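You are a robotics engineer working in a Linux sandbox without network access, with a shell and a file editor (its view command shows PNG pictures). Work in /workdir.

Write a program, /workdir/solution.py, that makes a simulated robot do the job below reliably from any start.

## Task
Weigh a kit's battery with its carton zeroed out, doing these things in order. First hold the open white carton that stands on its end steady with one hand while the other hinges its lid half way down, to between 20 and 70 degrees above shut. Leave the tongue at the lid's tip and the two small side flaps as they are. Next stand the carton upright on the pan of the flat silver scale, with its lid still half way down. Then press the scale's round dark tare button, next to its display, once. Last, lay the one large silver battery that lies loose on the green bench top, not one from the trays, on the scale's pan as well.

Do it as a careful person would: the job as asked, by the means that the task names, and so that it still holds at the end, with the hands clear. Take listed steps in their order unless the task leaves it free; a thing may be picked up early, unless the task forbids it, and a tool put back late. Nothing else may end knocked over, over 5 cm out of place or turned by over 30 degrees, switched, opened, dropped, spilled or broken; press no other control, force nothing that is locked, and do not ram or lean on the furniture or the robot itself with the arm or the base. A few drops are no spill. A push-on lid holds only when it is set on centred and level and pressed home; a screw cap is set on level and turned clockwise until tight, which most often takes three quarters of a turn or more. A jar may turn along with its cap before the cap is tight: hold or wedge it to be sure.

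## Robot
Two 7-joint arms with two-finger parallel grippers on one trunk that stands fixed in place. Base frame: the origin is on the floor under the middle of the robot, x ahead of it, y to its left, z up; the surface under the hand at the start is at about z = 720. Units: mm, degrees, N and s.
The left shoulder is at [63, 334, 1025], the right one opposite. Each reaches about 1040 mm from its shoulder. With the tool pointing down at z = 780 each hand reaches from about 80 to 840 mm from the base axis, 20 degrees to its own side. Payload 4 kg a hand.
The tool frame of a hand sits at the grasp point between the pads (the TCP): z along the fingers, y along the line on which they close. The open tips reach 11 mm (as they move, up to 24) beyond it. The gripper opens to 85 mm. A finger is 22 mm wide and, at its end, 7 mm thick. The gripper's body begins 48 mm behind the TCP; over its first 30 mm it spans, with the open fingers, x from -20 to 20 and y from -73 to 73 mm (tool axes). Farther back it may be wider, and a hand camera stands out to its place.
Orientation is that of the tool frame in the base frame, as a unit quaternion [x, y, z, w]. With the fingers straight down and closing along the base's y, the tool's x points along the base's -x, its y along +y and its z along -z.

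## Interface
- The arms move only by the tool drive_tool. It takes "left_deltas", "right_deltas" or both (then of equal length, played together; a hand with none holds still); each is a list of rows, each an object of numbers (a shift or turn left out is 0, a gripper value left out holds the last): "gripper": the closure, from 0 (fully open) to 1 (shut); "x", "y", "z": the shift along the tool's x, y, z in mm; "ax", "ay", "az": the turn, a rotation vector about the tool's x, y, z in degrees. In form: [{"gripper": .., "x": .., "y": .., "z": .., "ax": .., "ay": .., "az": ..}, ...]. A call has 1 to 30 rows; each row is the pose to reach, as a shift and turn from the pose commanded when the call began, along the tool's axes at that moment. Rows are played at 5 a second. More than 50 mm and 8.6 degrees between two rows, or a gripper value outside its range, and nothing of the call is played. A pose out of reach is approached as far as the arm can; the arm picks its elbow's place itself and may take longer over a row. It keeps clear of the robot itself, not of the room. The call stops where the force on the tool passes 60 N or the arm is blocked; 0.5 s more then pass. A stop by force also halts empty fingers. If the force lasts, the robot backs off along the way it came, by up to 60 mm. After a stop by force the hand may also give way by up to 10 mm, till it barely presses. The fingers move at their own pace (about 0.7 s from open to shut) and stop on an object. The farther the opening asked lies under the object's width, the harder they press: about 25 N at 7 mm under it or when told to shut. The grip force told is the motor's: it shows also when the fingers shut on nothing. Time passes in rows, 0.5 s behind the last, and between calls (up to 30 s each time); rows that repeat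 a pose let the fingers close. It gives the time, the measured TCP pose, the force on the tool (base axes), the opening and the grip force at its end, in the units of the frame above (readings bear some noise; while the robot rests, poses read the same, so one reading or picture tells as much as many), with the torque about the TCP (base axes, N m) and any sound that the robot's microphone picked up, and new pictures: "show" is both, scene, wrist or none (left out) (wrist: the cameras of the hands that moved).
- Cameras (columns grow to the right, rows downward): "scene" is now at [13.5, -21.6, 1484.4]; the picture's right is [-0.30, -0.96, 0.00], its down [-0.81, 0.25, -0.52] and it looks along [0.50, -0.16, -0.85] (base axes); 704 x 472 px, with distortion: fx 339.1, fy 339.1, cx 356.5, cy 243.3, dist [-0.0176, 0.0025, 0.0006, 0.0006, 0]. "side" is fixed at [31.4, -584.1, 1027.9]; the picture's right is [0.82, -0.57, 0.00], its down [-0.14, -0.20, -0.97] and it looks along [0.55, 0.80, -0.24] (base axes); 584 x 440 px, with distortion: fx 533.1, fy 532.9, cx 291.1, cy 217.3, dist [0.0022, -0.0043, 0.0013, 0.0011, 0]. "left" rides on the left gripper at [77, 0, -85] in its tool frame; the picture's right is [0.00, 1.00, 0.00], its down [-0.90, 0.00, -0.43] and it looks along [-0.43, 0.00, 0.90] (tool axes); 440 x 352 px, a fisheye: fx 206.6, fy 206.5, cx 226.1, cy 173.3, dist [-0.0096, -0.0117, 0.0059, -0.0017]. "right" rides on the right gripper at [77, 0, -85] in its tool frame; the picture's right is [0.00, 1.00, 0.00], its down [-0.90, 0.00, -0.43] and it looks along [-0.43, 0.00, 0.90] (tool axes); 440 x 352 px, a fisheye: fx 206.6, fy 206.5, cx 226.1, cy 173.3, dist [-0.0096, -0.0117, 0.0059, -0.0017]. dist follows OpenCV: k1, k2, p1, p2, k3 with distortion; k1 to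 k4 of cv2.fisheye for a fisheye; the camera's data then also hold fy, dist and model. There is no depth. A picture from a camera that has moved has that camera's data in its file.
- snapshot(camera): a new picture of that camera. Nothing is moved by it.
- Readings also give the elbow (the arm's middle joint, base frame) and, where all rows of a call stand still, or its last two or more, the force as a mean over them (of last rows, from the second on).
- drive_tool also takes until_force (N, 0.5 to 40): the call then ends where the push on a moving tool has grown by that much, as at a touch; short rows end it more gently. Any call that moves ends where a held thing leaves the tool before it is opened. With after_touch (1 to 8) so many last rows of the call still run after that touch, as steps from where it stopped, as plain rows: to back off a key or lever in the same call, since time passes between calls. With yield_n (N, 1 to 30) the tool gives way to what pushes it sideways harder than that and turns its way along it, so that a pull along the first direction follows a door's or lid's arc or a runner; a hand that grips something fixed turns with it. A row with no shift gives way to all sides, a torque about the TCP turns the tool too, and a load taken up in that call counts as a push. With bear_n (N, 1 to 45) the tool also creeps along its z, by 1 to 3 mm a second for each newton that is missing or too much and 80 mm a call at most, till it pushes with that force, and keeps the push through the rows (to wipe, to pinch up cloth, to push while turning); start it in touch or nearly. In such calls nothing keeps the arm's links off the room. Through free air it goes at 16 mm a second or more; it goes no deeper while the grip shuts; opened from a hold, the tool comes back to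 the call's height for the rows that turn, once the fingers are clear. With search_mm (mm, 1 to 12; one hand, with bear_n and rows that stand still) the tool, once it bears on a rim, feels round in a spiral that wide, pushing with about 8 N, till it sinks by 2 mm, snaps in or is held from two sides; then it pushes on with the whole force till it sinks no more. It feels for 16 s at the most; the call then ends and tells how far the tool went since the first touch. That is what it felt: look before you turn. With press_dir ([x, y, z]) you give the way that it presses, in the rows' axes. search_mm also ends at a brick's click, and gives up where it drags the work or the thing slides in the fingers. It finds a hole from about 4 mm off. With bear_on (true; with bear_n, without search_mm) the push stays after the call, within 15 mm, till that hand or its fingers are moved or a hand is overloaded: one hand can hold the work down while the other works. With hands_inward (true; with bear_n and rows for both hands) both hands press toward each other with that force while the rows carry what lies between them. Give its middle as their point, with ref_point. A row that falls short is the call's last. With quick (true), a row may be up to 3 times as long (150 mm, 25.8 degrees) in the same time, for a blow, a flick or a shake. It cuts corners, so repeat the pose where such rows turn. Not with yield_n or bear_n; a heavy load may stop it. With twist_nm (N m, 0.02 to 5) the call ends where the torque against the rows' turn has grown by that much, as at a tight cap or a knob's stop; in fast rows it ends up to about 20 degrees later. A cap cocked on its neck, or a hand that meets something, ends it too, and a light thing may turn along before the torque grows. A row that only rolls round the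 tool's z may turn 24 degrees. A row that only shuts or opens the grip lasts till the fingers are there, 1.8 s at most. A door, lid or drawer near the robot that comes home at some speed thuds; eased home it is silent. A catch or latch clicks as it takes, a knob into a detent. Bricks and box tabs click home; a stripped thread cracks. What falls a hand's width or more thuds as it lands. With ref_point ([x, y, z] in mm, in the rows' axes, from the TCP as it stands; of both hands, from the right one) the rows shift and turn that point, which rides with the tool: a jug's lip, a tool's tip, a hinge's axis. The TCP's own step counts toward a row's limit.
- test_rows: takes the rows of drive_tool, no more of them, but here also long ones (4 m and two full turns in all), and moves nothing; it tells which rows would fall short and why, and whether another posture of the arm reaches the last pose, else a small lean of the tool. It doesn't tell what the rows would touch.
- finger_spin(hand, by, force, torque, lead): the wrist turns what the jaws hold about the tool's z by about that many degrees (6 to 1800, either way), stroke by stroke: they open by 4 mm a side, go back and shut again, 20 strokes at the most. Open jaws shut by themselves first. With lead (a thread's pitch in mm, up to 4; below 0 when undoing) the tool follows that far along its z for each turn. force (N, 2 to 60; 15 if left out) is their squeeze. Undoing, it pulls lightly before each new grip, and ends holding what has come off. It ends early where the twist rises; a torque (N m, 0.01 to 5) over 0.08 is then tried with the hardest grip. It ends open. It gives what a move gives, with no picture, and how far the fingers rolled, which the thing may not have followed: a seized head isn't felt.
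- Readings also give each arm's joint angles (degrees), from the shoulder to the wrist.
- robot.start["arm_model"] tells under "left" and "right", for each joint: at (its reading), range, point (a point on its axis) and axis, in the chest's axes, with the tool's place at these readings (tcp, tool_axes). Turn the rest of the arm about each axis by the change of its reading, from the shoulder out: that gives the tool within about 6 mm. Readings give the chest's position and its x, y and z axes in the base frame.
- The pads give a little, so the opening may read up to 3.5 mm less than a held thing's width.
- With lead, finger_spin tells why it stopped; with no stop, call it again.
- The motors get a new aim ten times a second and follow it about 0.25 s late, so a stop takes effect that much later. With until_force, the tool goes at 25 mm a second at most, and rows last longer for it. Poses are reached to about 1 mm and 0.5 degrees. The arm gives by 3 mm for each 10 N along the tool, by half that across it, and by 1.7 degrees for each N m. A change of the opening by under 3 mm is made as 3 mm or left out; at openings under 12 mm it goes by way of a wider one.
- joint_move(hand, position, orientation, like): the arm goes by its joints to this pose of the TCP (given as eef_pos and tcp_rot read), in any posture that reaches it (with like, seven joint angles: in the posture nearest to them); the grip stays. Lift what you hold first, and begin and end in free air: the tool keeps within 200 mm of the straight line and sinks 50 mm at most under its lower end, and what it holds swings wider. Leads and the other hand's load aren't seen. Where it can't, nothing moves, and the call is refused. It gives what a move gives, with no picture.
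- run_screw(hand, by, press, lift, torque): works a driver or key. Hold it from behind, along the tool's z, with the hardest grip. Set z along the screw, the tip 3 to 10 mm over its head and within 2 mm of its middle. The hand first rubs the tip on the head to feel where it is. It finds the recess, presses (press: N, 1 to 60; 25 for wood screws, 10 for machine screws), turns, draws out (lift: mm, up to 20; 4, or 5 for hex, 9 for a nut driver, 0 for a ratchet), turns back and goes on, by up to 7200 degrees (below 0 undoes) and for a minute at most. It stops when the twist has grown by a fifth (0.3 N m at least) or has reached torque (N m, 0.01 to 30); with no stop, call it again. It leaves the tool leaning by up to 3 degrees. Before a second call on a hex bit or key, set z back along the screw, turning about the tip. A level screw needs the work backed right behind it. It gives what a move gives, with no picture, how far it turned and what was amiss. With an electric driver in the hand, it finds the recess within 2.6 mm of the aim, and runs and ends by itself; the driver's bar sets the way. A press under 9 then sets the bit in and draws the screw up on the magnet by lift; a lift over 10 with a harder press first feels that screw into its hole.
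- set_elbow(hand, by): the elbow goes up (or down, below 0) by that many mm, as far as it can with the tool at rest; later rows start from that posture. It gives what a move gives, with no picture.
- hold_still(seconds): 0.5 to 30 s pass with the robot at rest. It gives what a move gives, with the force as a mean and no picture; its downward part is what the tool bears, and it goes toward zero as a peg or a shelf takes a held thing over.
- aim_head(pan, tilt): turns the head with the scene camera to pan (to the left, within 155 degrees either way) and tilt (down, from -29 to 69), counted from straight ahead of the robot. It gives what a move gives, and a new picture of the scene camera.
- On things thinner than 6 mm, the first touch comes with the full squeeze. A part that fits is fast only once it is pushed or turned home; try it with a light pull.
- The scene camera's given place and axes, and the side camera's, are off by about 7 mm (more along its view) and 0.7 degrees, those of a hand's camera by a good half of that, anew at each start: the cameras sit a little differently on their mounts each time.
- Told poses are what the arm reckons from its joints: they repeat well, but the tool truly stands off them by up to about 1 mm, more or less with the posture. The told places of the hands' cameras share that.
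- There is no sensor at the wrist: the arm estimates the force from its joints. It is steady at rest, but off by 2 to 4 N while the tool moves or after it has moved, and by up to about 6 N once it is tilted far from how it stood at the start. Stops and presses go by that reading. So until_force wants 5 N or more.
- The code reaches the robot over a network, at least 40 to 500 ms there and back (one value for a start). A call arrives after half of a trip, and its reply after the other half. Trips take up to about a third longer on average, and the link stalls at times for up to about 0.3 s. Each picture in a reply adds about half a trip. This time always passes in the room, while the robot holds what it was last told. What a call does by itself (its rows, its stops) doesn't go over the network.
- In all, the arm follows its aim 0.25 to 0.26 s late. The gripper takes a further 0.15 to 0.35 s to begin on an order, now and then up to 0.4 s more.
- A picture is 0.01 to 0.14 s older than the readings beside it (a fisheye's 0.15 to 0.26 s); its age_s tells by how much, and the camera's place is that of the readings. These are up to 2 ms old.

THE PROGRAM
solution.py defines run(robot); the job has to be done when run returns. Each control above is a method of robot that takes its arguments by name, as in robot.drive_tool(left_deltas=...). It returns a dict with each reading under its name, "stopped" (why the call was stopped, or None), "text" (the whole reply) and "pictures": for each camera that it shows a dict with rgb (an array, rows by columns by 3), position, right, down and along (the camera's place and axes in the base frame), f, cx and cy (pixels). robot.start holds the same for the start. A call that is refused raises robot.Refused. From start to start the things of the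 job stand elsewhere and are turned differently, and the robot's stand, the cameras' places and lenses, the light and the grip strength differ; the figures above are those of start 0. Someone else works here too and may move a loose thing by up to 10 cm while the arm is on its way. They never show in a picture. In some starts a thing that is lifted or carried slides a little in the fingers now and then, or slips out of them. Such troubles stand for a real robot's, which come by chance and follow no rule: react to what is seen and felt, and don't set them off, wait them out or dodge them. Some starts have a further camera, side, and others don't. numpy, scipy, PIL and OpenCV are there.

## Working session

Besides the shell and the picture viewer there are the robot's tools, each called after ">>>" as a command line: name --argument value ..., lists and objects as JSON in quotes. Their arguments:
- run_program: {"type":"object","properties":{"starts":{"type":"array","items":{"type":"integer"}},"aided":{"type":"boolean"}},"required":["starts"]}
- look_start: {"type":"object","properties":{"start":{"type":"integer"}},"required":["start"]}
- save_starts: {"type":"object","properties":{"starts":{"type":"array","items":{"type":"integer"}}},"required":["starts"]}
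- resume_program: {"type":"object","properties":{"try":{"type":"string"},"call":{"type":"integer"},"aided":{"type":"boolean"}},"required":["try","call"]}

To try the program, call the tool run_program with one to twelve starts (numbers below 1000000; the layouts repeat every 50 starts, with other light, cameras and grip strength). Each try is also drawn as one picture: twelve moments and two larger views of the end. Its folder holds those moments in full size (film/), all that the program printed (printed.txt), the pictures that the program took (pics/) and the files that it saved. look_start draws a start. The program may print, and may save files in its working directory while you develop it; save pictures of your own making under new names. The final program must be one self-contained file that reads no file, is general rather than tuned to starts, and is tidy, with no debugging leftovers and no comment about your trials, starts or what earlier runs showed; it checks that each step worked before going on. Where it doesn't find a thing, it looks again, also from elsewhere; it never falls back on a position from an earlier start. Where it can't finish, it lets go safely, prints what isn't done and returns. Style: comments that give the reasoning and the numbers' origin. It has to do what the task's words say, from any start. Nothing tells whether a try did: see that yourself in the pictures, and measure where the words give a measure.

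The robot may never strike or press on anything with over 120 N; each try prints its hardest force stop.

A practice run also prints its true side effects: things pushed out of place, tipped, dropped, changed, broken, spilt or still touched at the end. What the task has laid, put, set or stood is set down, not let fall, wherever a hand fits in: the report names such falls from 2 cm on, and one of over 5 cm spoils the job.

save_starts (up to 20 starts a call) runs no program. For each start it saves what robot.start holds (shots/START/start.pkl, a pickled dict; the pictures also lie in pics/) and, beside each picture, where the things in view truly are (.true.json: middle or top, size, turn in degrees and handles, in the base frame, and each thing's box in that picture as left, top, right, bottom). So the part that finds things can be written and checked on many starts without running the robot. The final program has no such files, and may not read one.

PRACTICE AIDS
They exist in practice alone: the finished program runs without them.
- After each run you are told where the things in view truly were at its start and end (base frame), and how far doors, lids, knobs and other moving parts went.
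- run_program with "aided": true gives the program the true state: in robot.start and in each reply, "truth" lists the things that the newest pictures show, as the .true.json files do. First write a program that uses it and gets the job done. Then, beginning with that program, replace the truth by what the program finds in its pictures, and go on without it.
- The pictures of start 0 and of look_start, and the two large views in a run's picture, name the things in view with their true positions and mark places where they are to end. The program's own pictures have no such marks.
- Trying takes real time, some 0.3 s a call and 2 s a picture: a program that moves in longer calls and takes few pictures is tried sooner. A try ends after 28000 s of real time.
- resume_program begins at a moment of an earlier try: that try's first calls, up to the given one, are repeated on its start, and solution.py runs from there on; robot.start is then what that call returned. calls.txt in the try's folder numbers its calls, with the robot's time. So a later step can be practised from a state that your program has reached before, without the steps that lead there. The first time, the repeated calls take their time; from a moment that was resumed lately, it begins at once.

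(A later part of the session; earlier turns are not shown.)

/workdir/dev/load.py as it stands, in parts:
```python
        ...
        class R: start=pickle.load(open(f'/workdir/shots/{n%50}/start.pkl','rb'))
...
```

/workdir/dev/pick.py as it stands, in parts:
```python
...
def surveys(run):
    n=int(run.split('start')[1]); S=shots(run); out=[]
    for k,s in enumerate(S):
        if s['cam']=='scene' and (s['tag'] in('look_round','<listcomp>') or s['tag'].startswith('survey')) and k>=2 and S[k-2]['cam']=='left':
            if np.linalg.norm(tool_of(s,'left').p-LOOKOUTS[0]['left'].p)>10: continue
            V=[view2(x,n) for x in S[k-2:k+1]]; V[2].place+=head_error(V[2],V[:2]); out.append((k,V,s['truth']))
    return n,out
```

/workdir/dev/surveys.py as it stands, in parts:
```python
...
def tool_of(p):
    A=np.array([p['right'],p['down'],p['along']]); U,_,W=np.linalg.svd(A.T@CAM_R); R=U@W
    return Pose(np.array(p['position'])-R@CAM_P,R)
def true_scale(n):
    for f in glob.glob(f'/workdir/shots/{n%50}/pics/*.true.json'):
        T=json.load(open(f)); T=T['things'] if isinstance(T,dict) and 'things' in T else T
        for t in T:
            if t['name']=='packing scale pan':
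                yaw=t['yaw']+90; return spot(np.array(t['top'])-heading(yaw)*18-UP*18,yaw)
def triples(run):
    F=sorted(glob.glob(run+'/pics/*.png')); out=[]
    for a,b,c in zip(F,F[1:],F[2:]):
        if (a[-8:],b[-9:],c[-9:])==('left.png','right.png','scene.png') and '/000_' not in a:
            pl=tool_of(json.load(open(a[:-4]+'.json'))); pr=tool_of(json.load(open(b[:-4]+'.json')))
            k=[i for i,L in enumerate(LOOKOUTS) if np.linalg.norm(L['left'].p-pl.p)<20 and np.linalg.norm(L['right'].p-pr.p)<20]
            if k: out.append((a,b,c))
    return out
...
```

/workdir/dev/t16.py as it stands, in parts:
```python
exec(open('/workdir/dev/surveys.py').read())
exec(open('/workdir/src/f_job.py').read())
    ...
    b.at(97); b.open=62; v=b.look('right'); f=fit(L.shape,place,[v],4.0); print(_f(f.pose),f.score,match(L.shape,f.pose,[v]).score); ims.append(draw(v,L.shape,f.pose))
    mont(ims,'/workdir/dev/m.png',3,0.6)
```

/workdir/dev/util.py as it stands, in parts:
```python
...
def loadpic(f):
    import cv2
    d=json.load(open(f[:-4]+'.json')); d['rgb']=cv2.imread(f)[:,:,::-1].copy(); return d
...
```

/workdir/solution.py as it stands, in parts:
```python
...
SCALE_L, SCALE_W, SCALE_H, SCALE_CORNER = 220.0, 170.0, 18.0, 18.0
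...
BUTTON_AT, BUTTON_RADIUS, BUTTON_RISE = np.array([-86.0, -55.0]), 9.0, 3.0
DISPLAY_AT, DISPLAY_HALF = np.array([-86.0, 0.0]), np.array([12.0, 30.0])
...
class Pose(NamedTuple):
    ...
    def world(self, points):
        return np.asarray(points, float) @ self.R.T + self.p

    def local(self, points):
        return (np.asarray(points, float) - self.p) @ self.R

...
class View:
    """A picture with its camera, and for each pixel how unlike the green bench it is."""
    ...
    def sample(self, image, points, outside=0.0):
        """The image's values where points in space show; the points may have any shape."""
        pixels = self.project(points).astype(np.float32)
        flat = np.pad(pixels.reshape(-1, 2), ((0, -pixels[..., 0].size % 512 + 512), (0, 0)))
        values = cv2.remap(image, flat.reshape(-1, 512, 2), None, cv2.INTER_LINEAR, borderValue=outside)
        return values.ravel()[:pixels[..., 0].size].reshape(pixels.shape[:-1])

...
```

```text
truly, at the start (base frame, mm): bar-marked carton middle [499.0, 120.0, 769.0], turned -70.0 degrees; bar-marked carton lid middle [514.0, 125.0, 827.0], turned to 118.0 degrees (shut 0.0, open 150.0); packing scale pan top [668.0, 180.0, 738.0], turned -90.0 degrees; packing scale tare button middle [564.0, 125.0, 739.0], slid to -0.0 (shut 0.0, open 2.0); large battery middle [410.0, 201.0, 724.0], turned 129.0 degrees; sealed kit carton middle [580.0, 400.0, 731.0], turned 170.0 degrees; kit tub lid middle [610.0, -285.0, 826.0], turned 90.0 degrees; sealed kit carton middle [570.0, 530.0, 731.0], turned -175.0 degrees; bar-marked carton plain-side flap middle [512.0, 90.0, 824.0], turned to 100.0 degrees (shut 0.0, open 120.0); bar-marked carton seam-side flap middle [490.0, 151.0, 824.0], turned to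 100.0 degrees (shut 0.0, open 120.0); bar-marked carton tongue middle [521.0, 128.0, 841.0], turned to 106.0 degrees (shut 18.0, open 108.0); rubber stamp middle [580.0, 20.0, 759.0], turned 95.0 degrees; ink pad middle [630.0, -100.0, 728.0], turned 90.0 degrees; clear kit tub middle [610.0, -285.0, 770.0], turned 90.0 degrees; black parts bag middle [768.0, 481.0, 742.0]; packing scale middle [650.0, 180.0, 729.0], turned -90.0 degrees
truly, at the end (base frame, mm): bar-marked carton middle [700.0, 201.0, 787.0], turned -54.0 degrees; bar-marked carton lid middle [703.0, 203.0, 842.0], turned to 38.5 degrees (shut 0.0, open 150.0); packing scale pan top [668.0, 180.0, 738.0], turned -90.0 degrees; packing scale tare button middle [564.0, 125.0, 739.0], slid to -0.0 (shut 0.0, open 2.0); large battery middle [655.0, 125.0, 742.0], turned 0.0 degrees; kit tub lid middle [610.0, -285.0, 826.0], turned 90.0 degrees; clear kit tub middle [610.0, -285.0, 770.0], turned 90.0 degrees; sealed kit carton middle [580.0, 400.0, 731.0], turned 170.0 degrees; bar-marked carton tongue middle [693.0, 196.0, 852.0], turned to 106.1 degrees (shut 18.0, open 108.0); sealed kit carton middle [570.0, 530.0, 731.0], turned -175.0 degrees; bar-marked carton plain-side flap middle [721.0, 177.0, 842.0], turned to 99.2 degrees (shut 0.0, open 120.0); ink pad middle [630.0, -100.0, 728.0], turned 90.0 degrees; packing scale middle [650.0, 180.0, 729.0], turned -90.0 degrees; rubber stamp middle [580.0, 20.0, 759.0], turned 95.0 degrees; tester power switch middle [405.0, 697.0, 768.0], slid to -0.0 (shut 0.0, open 12.0)
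truly, parts that move: bar-marked carton lid turns from 0 (shut) to 150 (open) degrees: 118 at the start, 36.2 to 118 on the way, 38.5 at the end; packing scale tare button slides from 0 (shut) to 2 (open) mm: -0 at the start, -0 to -0 on the way, -0 at the end; bar-marked carton plain-side flap turns from 0 (shut) to 120 (open) degrees: 100 at the start, 99.2 to 100 on the way, 99.2 at the end; bar-marked carton seam-side flap turns from 0 (shut) to 120 (open) degrees: 100 at the start, 99.2 to 100 on the way, 99.2 at the end; bar-marked carton tongue turns from 18 (shut) to 108 (open) degrees: 106 at the start, 106 to 106.1 on the way, 106.1 at the end; tester power switch slides from 0 (shut) to 12 (open) mm: -0 at the start, -0 to -0 on the way, -0 at the end; test key slides from 0 (shut) to 4 (open) mm: -0 at the start, -0 to -0 on the way, -0 at the end
Done: the carton stands on the pan with its lid at about 34 degrees, the scale is tared and the battery lies on the pan.

start 347: the program ran to its end; ended at 329 s after 214 calls; force stops 0; side effects: none; picture: runs/032_start347/film.png
truly, at the start (base frame, mm): bar-marked carton middle [415.0, 102.0, 769.0], turned -13.0 degrees; bar-marked carton lid middle [419.0, 117.0, 827.0], turned to 118.0 degrees (shut 0.0, open 150.0); packing scale pan top [618.0, 230.0, 738.0], turned -90.0 degrees; packing scale tare button middle [514.0, 175.0, 739.0], slid to -0.0 (shut 0.0, open 2.0); large battery middle [369.0, -212.0, 724.0], turned 175.0 degrees; bar-marked carton tongue middle [420.0, 124.0, 841.0], turned to 106.0 degrees (shut 18.0, open 108.0); bar-marked carton plain-side flap middle [447.0, 97.0, 824.0], turned to 100.0 degrees (shut 0.0, open 120.0); sealed kit carton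 middle [530.0, 450.0, 731.0], turned 170.0 degrees; packing scale middle [600.0, 230.0, 729.0], turned -90.0 degrees; rubber stamp middle [530.0, 70.0, 759.0], turned 95.0 degrees; kit tub lid middle [560.0, -235.0, 826.0], turned 90.0 degrees; sealed kit carton middle [520.0, 580.0, 731.0], turned -175.0 degrees; ink pad middle [580.0, -50.0, 728.0], turned 90.0 degrees; clear kit tub middle [560.0, -235.0, 770.0], turned 90.0 degrees; black parts bag middle [718.0, 531.0, 742.0]; dosing spoon middle [850.0, 363.0, 727.0], turned -180.0 degrees
truly, at the end (base frame, mm): bar-marked carton middle [656.0, 257.0, 787.0], turned 76.0 degrees; bar-marked carton lid middle [652.0, 258.0, 843.0], turned to 47.9 degrees (shut 0.0, open 150.0); packing scale pan top [618.0, 230.0, 738.0], turned -90.0 degrees; packing scale tare button middle [514.0, 175.0, 739.0], slid to -0.0 (shut 0.0, open 2.0); large battery middle [605.0, 180.0, 742.0], turned 0.0 degrees; kit tub lid middle [560.0, -235.0, 826.0], turned 90.0 degrees; clear kit tub middle [560.0, -235.0, 770.0], turned 90.0 degrees; bar-marked carton tongue middle [662.0, 255.0, 855.0], turned to 106.2 degrees (shut 18.0, open 108.0); bar-marked carton plain-side flap middle [662.0, 289.0, 842.0], turned to 99.1 degrees (shut 0.0, open 120.0); sealed kit carton middle [530.0, 450.0, 731.0], turned 170.0 degrees; packing scale middle [600.0, 230.0, 729.0], turned -90.0 degrees; ink pad middle [580.0, -50.0, 728.0], turned 90.0 degrees; rubber stamp middle [530.0, 70.0, 759.0], turned 95.0 degrees; sealed kit carton middle [520.0, 580.0, 731.0], turned -175.0 degrees; tape dispenser middle [740.0, -240.0, 756.0], turned 114.0 degrees
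truly, parts that move: bar-marked carton lid turns from 0 (shut) to 150 (open) degrees: 118 at the start, 45.8 to 118 on the way, 47.9 at the end; packing scale tare button slides from 0 (shut) to 2 (open) mm: -0 at the start, -0 to -0 on the way, -0 at the end; bar-marked carton tongue turns from 18 (shut) to 108 (open) degrees: 106 at the start, 106 to 106.2 on the way, 106.2 at the end; bar-marked carton plain-side flap turns from 0 (shut) to 120 (open) degrees: 100 at the start, 99.1 to 100 on the way, 99.1 at the end; tester power switch slides from 0 (shut) to 12 (open) mm: -0 at the start, -0 to -0 on the way, -0 at the end; bar-marked carton seam-side flap turns from 0 (shut) to 120 (open) degrees: 100 at the start, 99.2 to 100 on the way, 99.2 at the end; test key slides from 0 (shut) to 4 (open) mm: -0 at the start, -0 to -0 on the way, -0 at the end
Trouble: the battery is not where it was.
Done: the carton stands on the pan with its lid at about 44 degrees, the scale is tared and the battery lies on the pan.

start 354: the program ran to its end; ended at 280 s after 189 calls; force stops 0; side effects: none; picture: runs/032_start354/film.png
truly, at the start (base frame, mm): bar-marked carton middle [470.0, 4.0, 769.0], turned 33.0 degrees; bar-marked carton lid middle [461.0, 17.0, 827.0], turned to 118.0 degrees (shut 0.0, open 150.0); packing scale pan top [668.0, 80.0, 738.0], turned -90.0 degrees; packing scale tare button middle [564.0, 25.0, 739.0], slid to -0.0 (shut 0.0, open 2.0); large battery middle [492.0, -115.0, 724.0], turned -104.0 degrees; sealed kit carton middle [580.0, 300.0, 731.0], turned 170.0 degrees; bar-marked carton seam-side flap middle [442.0, -12.0, 824.0], turned to 100.0 degrees (shut 0.0, open 120.0); kit tub lid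 middle [610.0, -385.0, 826.0], turned 90.0 degrees; bar-marked carton tongue middle [457.0, 23.0, 841.0], turned to 106.0 degrees (shut 18.0, open 108.0); bar-marked carton plain-side flap middle [496.0, 23.0, 824.0], turned to 100.0 degrees (shut 0.0, open 120.0); sealed kit carton middle [570.0, 430.0, 731.0], turned -175.0 degrees; rubber stamp middle [580.0, -80.0, 759.0], turned 95.0 degrees; ink pad middle [630.0, -200.0, 728.0], turned 90.0 degrees; clear kit tub middle [610.0, -385.0, 770.0], turned 90.0 degrees; packing scale middle [650.0, 80.0, 729.0], turned -90.0 degrees; black parts bag middle [768.0, 381.0, 742.0]
truly, at the end (base frame, mm): bar-marked carton middle [694.0, 113.0, 787.0], turned 32.0 degrees; bar-marked carton lid middle [692.0, 116.0, 843.0], turned to 48.7 degrees (shut 0.0, open 150.0); packing scale pan top [668.0, 80.0, 738.0], turned -90.0 degrees; packing scale tare button middle [564.0, 25.0, 739.0], slid to -0.0 (shut 0.0, open 2.0); large battery middle [620.0, 59.0, 742.0], turned 90.0 degrees; kit tub lid middle [610.0, -385.0, 826.0], turned 90.0 degrees; sealed kit carton middle [580.0, 300.0, 731.0], turned 170.0 degrees; sealed kit carton middle [570.0, 430.0, 731.0], turned -175.0 degrees; rubber stamp middle [580.0, -80.0, 759.0], turned 95.0 degrees; clear kit tub middle [610.0, -385.0, 770.0], turned 90.0 degrees; tester power switch middle [405.0, 597.0, 768.0], slid to -0.0 (shut 0.0, open 12.0); ink pad middle [630.0, -200.0, 728.0], turned 90.0 degrees; bar-marked carton seam-side flap middle [666.0, 97.0, 842.0], turned to 99.2 degrees (shut 0.0, open 120.0); bar-marked carton tongue middle [697.0, 107.0, 855.0], turned to 106.2 degrees (shut 18.0, open 108.0); test key middle [404.0, 652.0, 765.0], slid to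 -0.0 (shut 0.0, open 4.0); bar-marked carton plain-side flap middle [720.0, 131.0, 842.0], turned to 99.2 degrees (shut 0.0, open 120.0)
truly, parts that move: bar-marked carton lid turns from 0 (shut) to 150 (open) degrees: 118 at the start, 46.6 to 118 on the way, 48.7 at the end; packing scale tare button slides from 0 (shut) to 2 (open) mm: -0 at the start, -0 to -0 on the way, -0 at the end; bar-marked carton seam-side flap turns from 0 (shut) to 120 (open) degrees: 100 at the start, 99.2 to 100 on the way, 99.2 at the end; bar-marked carton tongue turns from 18 (shut) to 108 (open) degrees: 106 at the start, 106 to 106.2 on the way, 106.2 at the end; bar-marked carton plain-side flap turns from 0 (shut) to 120 (open) degrees: 100 at the start, 99.2 to 100 on the way, 99.2 at the end; tester power switch slides from 0 (shut) to 12 (open) mm: -0 at the start, -0 to -0 on the way, -0 at the end; test key slides from 0 (shut) to 4 (open) mm: -0 at the start, -0 to -0 on the way, -0 at the end; add key slides from 0 (shut) to 4 (open) mm: -0 at the start, -0 to -0 on the way, -0 at the end
Done: the carton stands on the pan with its lid at about 47 degrees, the scale is tared and the battery lies on the pan.
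```

```bash
cd /workdir; cp solution.py dev/solution_032.py; rm -rf dev/src_032; cp -r src dev/src_032; cat > dev/disp.py <<'E'
import sys
exec(open('/workdir/dev/surveys.py').read())
rows=[]
for run in sorted(glob.glob(f'/workdir/runs/{sys.argv[1]}_start*')):
    n=int(run.split('start')[1]); sc=true_scale(n)
    F=[f for f in sorted(glob.glob(run+'/pics/*.png')) if f.endswith(('left.png','right.png'))]
    hover=[]
    for f in F:
        t=tool_of(json.load(open(f[:-4]+'.json'))); l=sc.local(t.p)
        if np.linalg.norm(l[:2]-BUTTON_AT)<12 and 70<l[2]<110 and t.R[2,2]<-0.99: hover.append(f)
    last=triples(run)[-1]; fin=[f for f in F if f<last[0]][-1]
    ims=[]
    for f in hover[:1]+hover[-1:]+[fin,last[0],last[1]]:
        v=View(loadpic(f),np.zeros((0,4)))
        x,y=np.meshgrid(np.arange(22,-22,-0.5),np.arange(45,-75,-0.5),indexing='ij')
        P=sc.world(np.stack([x+DISPLAY_AT[0],y,0*x+SCALE_H],-1))
        im=np.stack([v.sample(np.ascontiguousarray(v.rgb[...,c]),P) for c in (2,1,0)],-1).astype(np.uint8)
        ims.append(im)
    row=np.ascontiguousarray(np.hstack(ims)); cv2.putText(row,f'{n} ({len(hover)})',(2,14),0,0.5,(0,255,255),2); rows.append(row)
cv2.imwrite('/workdir/dev/m.png',np.vstack(rows))
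E
python dev/disp.py 032
```

```text
(no output)
```

View /workdir/dev/m.png

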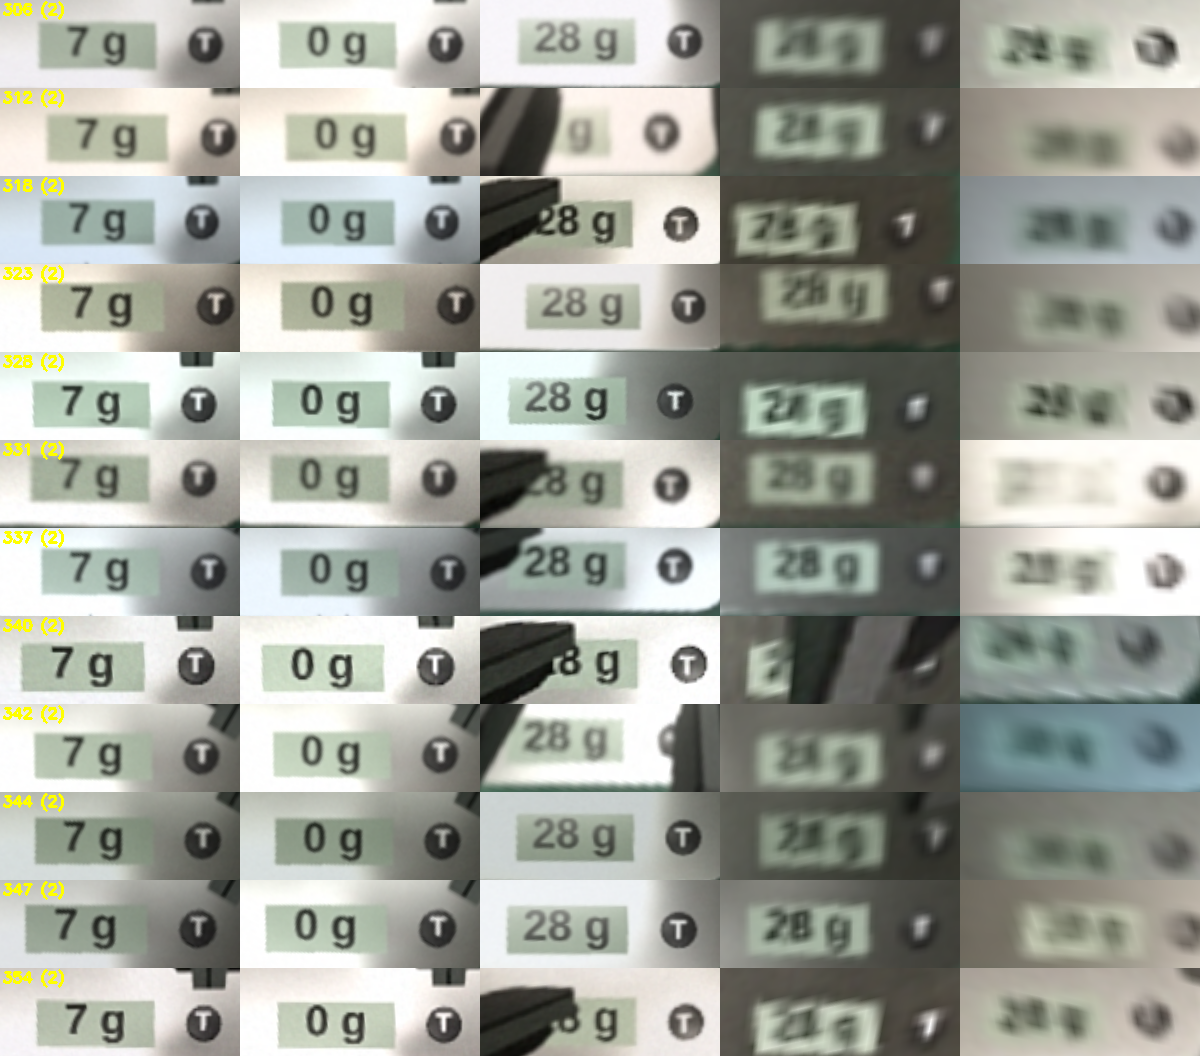

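>>> run_program --starts '[402,407,408,409,414,416,419,420,432,435,441,446]'

```text
start 402: the program ran to its end; ended at 232 s after 161 calls; force stops 0; side effects: none; picture: runs/033_start402/film.png
truly, at the start (base frame, mm): bar-marked carton middle [464.0, 21.0, 769.0], turned 1.0 degrees; bar-marked carton lid middle [464.0, 37.0, 827.0], turned to 118.0 degrees (shut 0.0, open 150.0); packing scale pan top [668.0, 180.0, 738.0], turned -90.0 degrees; packing scale tare button middle [564.0, 125.0, 739.0], slid to -0.0 (shut 0.0, open 2.0); large battery middle [383.0, -146.0, 724.0], turned 59.0 degrees; bar-marked carton tongue middle [464.0, 44.0, 841.0], turned to 106.0 degrees (shut 18.0, open 108.0); bar-marked carton seam-side flap middle [432.0, 22.0, 824.0], turned to 100.0 degrees (shut 0.0, open 120.0); bar-marked carton plain-side flap middle [496.0, 24.0, 824.0], turned to 100.0 degrees (shut 0.0, open 120.0); sealed kit carton middle [580.0, 400.0, 731.0], turned 170.0 degrees; packing scale middle [650.0, 180.0, 729.0], turned -90.0 degrees; kit tub lid middle [610.0, -285.0, 826.0], turned 90.0 degrees; rubber stamp middle [580.0, 20.0, 759.0], turned 95.0 degrees; clear kit tub middle [610.0, -285.0, 770.0], turned 90.0 degrees; ink pad middle [630.0, -100.0, 728.0], turned 90.0 degrees; sealed kit carton middle [570.0, 530.0, 731.0], turned -175.0 degrees
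truly, at the end (base frame, mm): bar-marked carton middle [695.0, 211.0, 787.0], turned 32.0 degrees; bar-marked carton lid middle [693.0, 215.0, 843.0], turned to 44.8 degrees (shut 0.0, open 150.0); packing scale pan top [668.0, 180.0, 738.0], turned -90.0 degrees; packing scale tare button middle [564.0, 125.0, 739.0], slid to -0.0 (shut 0.0, open 2.0); large battery middle [628.0, 165.0, 742.0], turned 90.0 degrees; kit tub lid middle [610.0, -285.0, 826.0], turned 90.0 degrees; clear kit tub middle [610.0, -285.0, 770.0], turned 90.0 degrees; sealed kit carton middle [580.0, 400.0, 731.0], turned 170.0 degrees; bar-marked carton seam-side flap middle [666.0, 196.0, 842.0], turned to 99.2 degrees (shut 0.0, open 120.0); bar-marked carton tongue middle [699.0, 205.0, 854.0], turned to 106.2 degrees (shut 18.0, open 108.0); bar-marked carton plain-side flap middle [721.0, 230.0, 842.0], turned to 99.2 degrees (shut 0.0, open 120.0); sealed kit carton middle [570.0, 530.0, 731.0], turned -175.0 degrees; ink pad middle [630.0, -100.0, 728.0], turned 90.0 degrees; packing scale middle [650.0, 180.0, 729.0], turned -90.0 degrees; rubber stamp middle [580.0, 20.0, 759.0], turned 95.0 degrees; tester power switch middle [405.0, 697.0, 768.0], slid to -0.0 (shut 0.0, open 12.0)
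truly, parts that move: bar-marked carton lid turns from 0 (shut) to 150 (open) degrees: 118 at the start, 42.7 to 118 on the way, 44.8 at the end; packing scale tare button slides from 0 (shut) to 2 (open) mm: -0 at the start, -0 to -0 on the way, -0 at the end; bar-marked carton tongue turns from 18 (shut) to 108 (open) degrees: 106 at the start, 106 to 106.2 on the way, 106.2 at the end; bar-marked carton seam-side flap turns from 0 (shut) to 120 (open) degrees: 100 at the start, 99.2 to 100 on the way, 99.2 at the end; bar-marked carton plain-side flap turns from 0 (shut) to 120 (open) degrees: 100 at the start, 99.2 to 100 on the way, 99.2 at the end; tester power switch slides from 0 (shut) to 12 (open) mm: -0 at the start, -0 to -0 on the way, -0 at the end; test key slides from 0 (shut) to 4 (open) mm: -0 at the start, -0 to -0 on the way, -0 at the end
Done: the carton stands on the pan with its lid at about 44 degrees, the scale is tared and the battery lies on the pan.

start 407: the program ran to its end; ended at 223 s after 155 calls; force stops 0; side effects: none; picture: runs/033_start407/film.png
truly, at the start (base frame, mm): bar-marked carton middle [440.0, 165.0, 769.0], turned 25.0 degrees; bar-marked carton lid middle [433.0, 179.0, 827.0], turned to 118.0 degrees (shut 0.0, open 150.0); packing scale pan top [618.0, 180.0, 738.0], turned -90.0 degrees; packing scale tare button middle [514.0, 125.0, 739.0], slid to -0.0 (shut 0.0, open 2.0); large battery middle [275.0, -22.0, 724.0], turned 14.0 degrees; kit tub lid middle [560.0, -285.0, 826.0], turned 90.0 degrees; ink pad middle [580.0, -100.0, 728.0], turned 90.0 degrees; rubber stamp middle [530.0, 20.0, 759.0], turned 95.0 degrees; clear kit tub middle [560.0, -285.0, 770.0], turned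 90.0 degrees; sealed kit carton middle [520.0, 530.0, 731.0], turned -175.0 degrees; sealed kit carton middle [530.0, 400.0, 731.0], turned 170.0 degrees; bar-marked carton seam-side flap middle [410.0, 153.0, 824.0], turned to 100.0 degrees (shut 0.0, open 120.0); bar-marked carton plain-side flap middle [468.0, 181.0, 824.0], turned to 100.0 degrees (shut 0.0, open 120.0); bar-marked carton tongue middle [430.0, 186.0, 841.0], turned to 106.0 degrees (shut 18.0, open 108.0); black parts bag middle [718.0, 481.0, 742.0]; lot card middle [750.0, -100.0, 720.0], turned 99.0 degrees
truly, at the end (base frame, mm): bar-marked carton middle [641.0, 215.0, 787.0], turned 25.0 degrees; bar-marked carton lid middle [639.0, 219.0, 843.0], turned to 45.9 degrees (shut 0.0, open 150.0); packing scale pan top [618.0, 180.0, 738.0], turned -90.0 degrees; packing scale tare button middle [514.0, 125.0, 739.0], slid to -0.0 (shut 0.0, open 2.0); large battery middle [578.0, 167.0, 742.0], turned 90.0 degrees; kit tub lid middle [560.0, -285.0, 826.0], turned 90.0 degrees; clear kit tub middle [560.0, -285.0, 770.0], turned 90.0 degrees; bar-marked carton seam-side flap middle [611.0, 204.0, 842.0], turned to 99.2 degrees (shut 0.0, open 120.0); sealed kit carton middle [530.0, 400.0, 731.0], turned 170.0 degrees; bar-marked carton tongue middle [644.0, 209.0, 854.0], turned to 106.1 degrees (shut 18.0, open 108.0); bar-marked carton plain-side flap middle [669.0, 231.0, 842.0], turned to 99.2 degrees (shut 0.0, open 120.0); sealed kit carton middle [520.0, 530.0, 731.0], turned -175.0 degrees; ink pad middle [580.0, -100.0, 728.0], turned 90.0 degrees; packing scale middle [600.0, 180.0, 729.0], turned -90.0 degrees; rubber stamp middle [530.0, 20.0, 759.0], turned 95.0 degrees;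 tape dispenser middle [740.0, -290.0, 756.0], turned 114.0 degrees
truly, parts that move: bar-marked carton lid turns from 0 (shut) to 150 (open) degrees: 118 at the start, 44 to 118 on the way, 45.9 at the end; packing scale tare button slides from 0 (shut) to 2 (open) mm: -0 at the start, -0 to -0 on the way, -0 at the end; bar-marked carton seam-side flap turns from 0 (shut) to 120 (open) degrees: 100 at the start, 99.2 to 100 on the way, 99.2 at the end; bar-marked carton plain-side flap turns from 0 (shut) to 120 (open) degrees: 100 at the start, 99.2 to 100 on the way, 99.2 at the end; bar-marked carton tongue turns from 18 (shut) to 108 (open) degrees: 106 at the start, 106 to 106.1 on the way, 106.1 at the end; tester power switch slides from 0 (shut) to 12 (open) mm: -0 at the start, -0 to -0 on the way, -0 at the end; test key slides from 0 (shut) to 4 (open) mm: -0 at the start, -0 to -0 on the way, -0 at the end
Done: the carton stands on the pan with its lid at about 44 degrees, the scale is tared and the battery lies on the pan.

start 408: the program ran to its end; ended at 244 s after 154 calls; force stops 0; side effects: none; picture: runs/033_start408/film.png
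truly, at the start (base frame, mm): bar-marked carton middle [427.0, 128.0, 769.0], turned 55.0 degrees; bar-marked carton lid middle [414.0, 137.0, 827.0], turned to 118.0 degrees (shut 0.0, open 150.0); packing scale pan top [618.0, 180.0, 738.0], turned -90.0 degrees; packing scale tare button middle [514.0, 125.0, 739.0], slid to -0.0 (shut 0.0, open 2.0); large battery middle [320.0, 69.0, 724.0], turned 135.0 degrees; bar-marked carton seam-side flap middle [407.0, 103.0, 824.0], turned to 100.0 degrees (shut 0.0, open 120.0); bar-marked carton tongue middle [408.0, 141.0, 841.0], turned to 106.0 degrees (shut 18.0, open 108.0); sealed kit carton middle [530.0, 400.0, 731.0], turned 170.0 degrees; bar-marked carton plain-side flap middle [444.0, 155.0, 824.0], turned to 100.0 degrees (shut 0.0, open 120.0); sealed kit carton middle [520.0, 530.0, 731.0], turned -175.0 degrees; rubber stamp middle [530.0, 20.0, 759.0], turned 95.0 degrees; black parts bag middle [718.0, 481.0, 742.0]; packing scale middle [600.0, 180.0, 729.0], turned -90.0 degrees; kit tub lid middle [560.0, -285.0, 826.0], turned 90.0 degrees; ink pad middle [580.0, -100.0, 728.0], turned 90.0 degrees; clear kit tub middle [560.0, -285.0, 770.0], turned 90.0 degrees
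truly, at the end (base frame, mm): bar-marked carton middle [661.0, 202.0, 787.0], turned 86.0 degrees; bar-marked carton lid middle [657.0, 202.0, 843.0], turned to 45.9 degrees (shut 0.0, open 150.0); packing scale pan top [618.0, 180.0, 738.0], turned -90.0 degrees; packing scale tare button middle [514.0, 125.0, 739.0], slid to -0.0 (shut 0.0, open 2.0); large battery middle [612.0, 135.0, 742.0], turned 0.0 degrees; kit tub lid middle [560.0, -285.0, 826.0], turned 90.0 degrees; clear kit tub middle [560.0, -285.0, 770.0], turned 90.0 degrees; sealed kit carton middle [530.0, 400.0, 731.0], turned 170.0 degrees; bar-marked carton plain-side flap middle [661.0, 234.0, 842.0], turned to 99.1 degrees (shut 0.0, open 120.0); bar-marked carton tongue middle [668.0, 201.0, 854.0], turned to 106.2 degrees (shut 18.0, open 108.0); bar-marked carton seam-side flap middle [656.0, 170.0, 842.0], turned to 99.1 degrees (shut 0.0, open 120.0); sealed kit carton middle [520.0, 530.0, 731.0], turned -175.0 degrees; ink pad middle [580.0, -100.0, 728.0], turned 90.0 degrees; packing scale middle [600.0, 180.0, 729.0], turned -90.0 degrees; rubber stamp middle [530.0, 20.0, 759.0], turned 95.0 degrees; tape dispenser middle [740.0, -290.0, 756.0], turned 114.0 degrees
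truly, parts that move: bar-marked carton lid turns from 0 (shut) to 150 (open) degrees: 118 at the start, 43.8 to 118 on the way, 45.9 at the end; packing scale tare button slides from 0 (shut) to 2 (open) mm: -0 at the start, -0 to -0 on the way, -0 at the end; bar-marked carton seam-side flap turns from 0 (shut) to 120 (open) degrees: 100 at the start, 99.1 to 100 on the way, 99.1 at the end; bar-marked carton tongue turns from 18 (shut) to 108 (open) degrees: 106 at the start, 106 to 106.2 on the way, 106.2 at the end; bar-marked carton plain-side flap turns from 0 (shut) to 120 (open) degrees: 100 at the start, 99.1 to 100 on the way, 99.1 at the end; tester power switch slides from 0 (shut) to 12 (open) mm: -0 at the start, -0 to -0 on the way, -0 at the end
Done: the carton stands on the pan with its lid at about 45 degrees, the scale is tared and the battery lies on the pan.

start 409: the program ran to its end; ended at 306 s after 176 calls; force stops 0; side effects: none; picture: runs/033_start409/film.png
truly, at the start (base frame, mm): bar-marked carton middle [488.0, 154.0, 769.0], turned 128.0 degrees; bar-marked carton lid middle [476.0, 144.0, 827.0], turned to 118.0 degrees (shut 0.0, open 150.0); packing scale pan top [668.0, 180.0, 738.0], turned -90.0 degrees; packing scale tare button middle [564.0, 125.0, 739.0], slid to -0.0 (shut 0.0, open 2.0); large battery middle [366.0, -2.0, 724.0], turned -29.0 degrees; bar-marked carton tongue middle [470.0, 140.0, 841.0], turned to 106.0 degrees (shut 18.0, open 108.0); bar-marked carton seam-side flap middle [506.0, 127.0, 824.0], turned to 100.0 degrees (shut 0.0, open 120.0); bar-marked carton plain-side flap middle [467.0, 178.0, 824.0], turned to 100.0 degrees (shut 0.0, open 120.0); sealed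 kit carton middle [580.0, 400.0, 731.0], turned 170.0 degrees; sealed kit carton middle [570.0, 530.0, 731.0], turned -175.0 degrees; rubber stamp middle [580.0, 20.0, 759.0], turned 95.0 degrees; black parts bag middle [768.0, 481.0, 742.0]; packing scale middle [650.0, 180.0, 729.0], turned -90.0 degrees; kit tub lid middle [610.0, -285.0, 826.0], turned 90.0 degrees; ink pad middle [630.0, -100.0, 728.0], turned 90.0 degrees; clear kit tub middle [610.0, -285.0, 770.0], turned 90.0 degrees
truly, at the end (base frame, mm): bar-marked carton middle [695.0, 221.0, 787.0], turned -172.0 degrees; bar-marked carton lid middle [696.0, 216.0, 844.0], turned to 51.2 degrees (shut 0.0, open 150.0); packing scale pan top [668.0, 180.0, 738.0], turned -90.0 degrees; packing scale tare button middle [564.0, 125.0, 739.0], slid to -0.0 (shut 0.0, open 2.0); large battery middle [629.0, 165.0, 742.0], turned 90.0 degrees; kit tub lid middle [610.0, -285.0, 826.0], turned 90.0 degrees; clear kit tub middle [610.0, -285.0, 770.0], turned 90.0 degrees; bar-marked carton plain-side flap middle [663.0, 214.0, 842.0], turned to 99.2 degrees (shut 0.0, open 120.0); sealed kit carton middle [580.0, 400.0, 731.0], turned 170.0 degrees; bar-marked carton tongue middle [694.0, 226.0, 856.0], turned to 106.2 degrees (shut 18.0, open 108.0); sealed kit carton middle [570.0, 530.0, 731.0], turned -175.0 degrees; bar-marked carton seam-side flap middle [727.0, 223.0, 842.0], turned to 99.2 degrees (shut 0.0, open 120.0); ink pad middle [630.0, -100.0, 728.0], turned 90.0 degrees; packing scale middle [650.0, 180.0, 729.0], turned -90.0 degrees; rubber stamp middle [580.0, 20.0, 759.0], turned 95.0 degrees; tester power switch middle [405.0, 697.0, 768.0], slid to -0.0 (shut 0.0, open 12.0)
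truly, parts that move: bar-marked carton lid turns from 0 (shut) to 150 (open) degrees: 118 at the start, 49.5 to 118 on the way, 51.2 at the end; packing scale tare button slides from 0 (shut) to 2 (open) mm: -0 at the start, -0 to -0 on the way, -0 at the end; bar-marked carton tongue turns from 18 (shut) to 108 (open) degrees: 106 at the start, 106 to 106.2 on the way, 106.2 at the end; bar-marked carton seam-side flap turns from 0 (shut) to 120 (open) degrees: 100 at the start, 99.2 to 100 on the way, 99.2 at the end; bar-marked carton plain-side flap turns from 0 (shut) to 120 (open) degrees: 100 at the start, 99.2 to 100 on the way, 99.2 at the end; tester power switch slides from 0 (shut) to 12 (open) mm: -0 at the start, -0 to -0 on the way, -0 at the end; test key slides from 0 (shut) to 4 (open) mm: -0 at the start, -0 to -0 on the way, -0 at the end
Trouble: the battery is not where it was.
Done: the carton stands on the pan with its lid at about 50 degrees, the scale is tared and the battery lies on the pan.

start 414: the program ran to its end; ended at 333 s after 220 calls; force stops 0; side effects: none; picture: runs/033_start414/film.png
truly, at the start (base frame, mm): bar-marked carton middle [381.0, 97.0, 769.0], turned -144.0 degrees; bar-marked carton lid middle [390.0, 84.0, 827.0], turned to 118.0 degrees (shut 0.0, open 150.0); packing scale pan top [618.0, 180.0, 738.0], turned -90.0 degrees; packing scale tare button middle [514.0, 125.0, 739.0], slid to -0.0 (shut 0.0, open 2.0); large battery middle [222.0, 52.0, 724.0], turned 121.0 degrees; kit tub lid middle [560.0, -285.0, 826.0], turned 90.0 degrees; ink pad middle [580.0, -100.0, 728.0], turned 90.0 degrees; rubber stamp middle [530.0, 20.0, 759.0], turned 95.0 degrees; clear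 kit tub middle [560.0, -285.0, 770.0], turned 90.0 degrees; bar-marked carton tongue middle [394.0, 78.0, 841.0], turned to 106.0 degrees (shut 18.0, open 108.0); sealed kit carton middle [530.0, 400.0, 731.0], turned 170.0 degrees; sealed kit carton middle [520.0, 530.0, 731.0], turned -175.0 degrees; bar-marked carton plain-side flap middle [356.0, 77.0, 824.0], turned to 100.0 degrees (shut 0.0, open 120.0); bar-marked carton seam-side flap middle [408.0, 114.0, 824.0], turned to 100.0 degrees (shut 0.0, open 120.0); black parts bag middle [718.0, 481.0, 742.0]; lot card middle [750.0, -100.0, 720.0], turned 99.0 degrees
truly, at the end (base frame, mm): bar-marked carton middle [647.0, 205.0, 787.0], turned -130.0 degrees; bar-marked carton lid middle [650.0, 203.0, 843.0], turned to 48.1 degrees (shut 0.0, open 150.0); packing scale pan top [618.0, 180.0, 738.0], turned -90.0 degrees; packing scale tare button middle [514.0, 125.0, 739.0], slid to -0.0 (shut 0.0, open 2.0); large battery middle [599.0, 130.0, 742.0], turned 0.0 degrees; kit tub lid middle [560.0, -285.0, 826.0], turned 90.0 degrees; clear kit tub middle [560.0, -285.0, 770.0], turned 90.0 degrees; sealed kit carton middle [530.0, 400.0, 731.0], turned 170.0 degrees; bar-marked carton tongue middle [642.0, 209.0, 855.0], turned to 106.1 degrees (shut 18.0, open 108.0); bar-marked carton plain-side flap middle [627.0, 180.0, 842.0], turned to 99.2 degrees (shut 0.0, open 120.0); bar-marked carton seam-side flap middle [669.0, 229.0, 842.0], turned to 99.2 degrees (shut 0.0, open 120.0); sealed kit carton middle [520.0, 530.0, 731.0], turned -175.0 degrees; ink pad middle [580.0, -100.0, 728.0], turned 90.0 degrees; packing scale middle [600.0, 180.0, 729.0], turned -90.0 degrees; rubber stamp middle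 [530.0, 20.0, 759.0], turned 95.0 degrees; tape dispenser middle [740.0, -290.0, 756.0], turned 114.0 degrees
truly, parts that move: bar-marked carton lid turns from 0 (shut) to 150 (open) degrees: 118 at the start, 46.4 to 118 on the way, 48.1 at the end; packing scale tare button slides from 0 (shut) to 2 (open) mm: -0 at the start, -0 to -0 on the way, -0 at the end; bar-marked carton tongue turns from 18 (shut) to 108 (open) degrees: 106 at the start, 106 to 106.1 on the way, 106.1 at the end; bar-marked carton plain-side flap turns from 0 (shut) to 120 (open) degrees: 100 at the start, 99.2 to 100 on the way, 99.2 at the end; bar-marked carton seam-side flap turns from 0 (shut) to 120 (open) degrees: 100 at the start, 99.2 to 100 on the way, 99.2 at the end; tester power switch slides from 0 (shut) to 12 (open) mm: -0 at the start, -0 to -0 on the way, -0 at the end; test key slides from 0 (shut) to 4 (open) mm: -0 at the start, -0 to -0 on the way, -0 at the end
Trouble: the battery slipped out of the fingers.
Done: the carton stands on the pan with its lid at about 48 degrees, the scale is tared and the battery lies on the pan.

start 416: the program ran to its end; ended at 343 s after 210 calls; force stops 0; side effects: none; picture: runs/033_start416/film.png
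truly, at the start (base frame, mm): bar-marked carton middle [360.0, -11.0, 769.0], turned -162.0 degrees; bar-marked carton lid middle [365.0, -26.0, 827.0], turned to 118.0 degrees (shut 0.0, open 150.0); packing scale pan top [618.0, 130.0, 738.0], turned -90.0 degrees; packing scale tare button middle [514.0, 75.0, 739.0], slid to -0.0 (shut 0.0, open 2.0); large battery middle [420.0, -208.0, 724.0], turned 112.0 degrees; kit tub lid middle [560.0, -335.0, 826.0], turned 90.0 degrees; clear kit tub middle [560.0, -335.0, 770.0], turned 90.0 degrees; bar-marked carton tongue middle [367.0, -33.0, 841.0], turned to 106.0 degrees (shut 18.0, open 108.0); bar-marked carton seam-side flap middle [391.0, -3.0, 824.0], turned to 100.0 degrees (shut 0.0, open 120.0); packing scale middle [600.0, 130.0, 729.0], turned -90.0 degrees; ink pad middle [580.0, -150.0, 728.0], turned 90.0 degrees; bar-marked carton plain-side flap middle [330.0, -23.0, 824.0], turned to 100.0 degrees (shut 0.0, open 120.0); sealed kit carton middle [530.0, 350.0, 731.0], turned 170.0 degrees; rubber stamp middle [530.0, -30.0, 759.0], turned 95.0 degrees; tape dispenser middle [740.0, -340.0, 756.0], turned 114.0 degrees; lot card middle [750.0, -150.0, 720.0], turned 99.0 degrees
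truly, at the end (base frame, mm): bar-marked carton middle [647.0, 160.0, 787.0], turned -140.0 degrees; bar-marked carton lid middle [650.0, 157.0, 843.0], turned to 48.8 degrees (shut 0.0, open 150.0); packing scale pan top [618.0, 130.0, 738.0], turned -90.0 degrees; packing scale tare button middle [514.0, 75.0, 739.0], slid to -0.0 (shut 0.0, open 2.0); large battery middle [573.0, 111.0, 742.0], turned 90.0 degrees; kit tub lid middle [560.0, -335.0, 826.0], turned 90.0 degrees; sealed kit carton middle [530.0, 350.0, 731.0], turned 170.0 degrees; clear kit tub middle [560.0, -335.0, 770.0], turned 90.0 degrees; bar-marked carton tongue middle [643.0, 165.0, 855.0], turned to 106.2 degrees (shut 18.0, open 108.0); sealed kit carton middle [520.0, 480.0, 731.0], turned -175.0 degrees; ink pad middle [580.0, -150.0, 728.0], turned 90.0 degrees; rubber stamp middle [530.0, -30.0, 759.0], turned 95.0 degrees; bar-marked carton seam-side flap middle [673.0, 179.0, 842.0], turned to 99.1 degrees (shut 0.0, open 120.0); packing scale middle [600.0, 130.0, 729.0], turned -90.0 degrees; tester power switch middle [355.0, 647.0, 768.0], slid to -0.0 (shut 0.0, open 12.0); black parts bag middle [718.0, 431.0, 742.0]
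truly, parts that move: bar-marked carton lid turns from 0 (shut) to 150 (open) degrees: 118 at the start, 46.7 to 118 on the way, 48.8 at the end; packing scale tare button slides from 0 (shut) to 2 (open) mm: -0 at the start, -0 to -0 on the way, -0 at the end; bar-marked carton tongue turns from 18 (shut) to 108 (open) degrees: 106 at the start, 106 to 106.2 on the way, 106.2 at the end; bar-marked carton seam-side flap turns from 0 (shut) to 120 (open) degrees: 100 at the start, 99.1 to 100 on the way, 99.1 at the end; bar-marked carton plain-side flap turns from 0 (shut) to 120 (open) degrees: 100 at the start, 99.1 to 100 on the way, 99.1 at the end; tester power switch slides from 0 (shut) to 12 (open) mm: -0 at the start, -0 to -0 on the way, -0 at the end; test key slides from 0 (shut) to 4 (open) mm: -0 at the start, -0 to -0 on the way, -0 at the end; add key slides from 0 (shut) to 4 (open) mm: -0 at the start, -0 to -0 on the way, -0 at the end
Trouble: the battery is not where it was.
Done: the carton stands on the pan with its lid at about 48 degrees, the scale is tared and the battery lies on the pan.

start 419: the program ran to its end; ended at 563 s after 304 calls; force stops 0; side effects: none; picture: runs/033_start419/film.png
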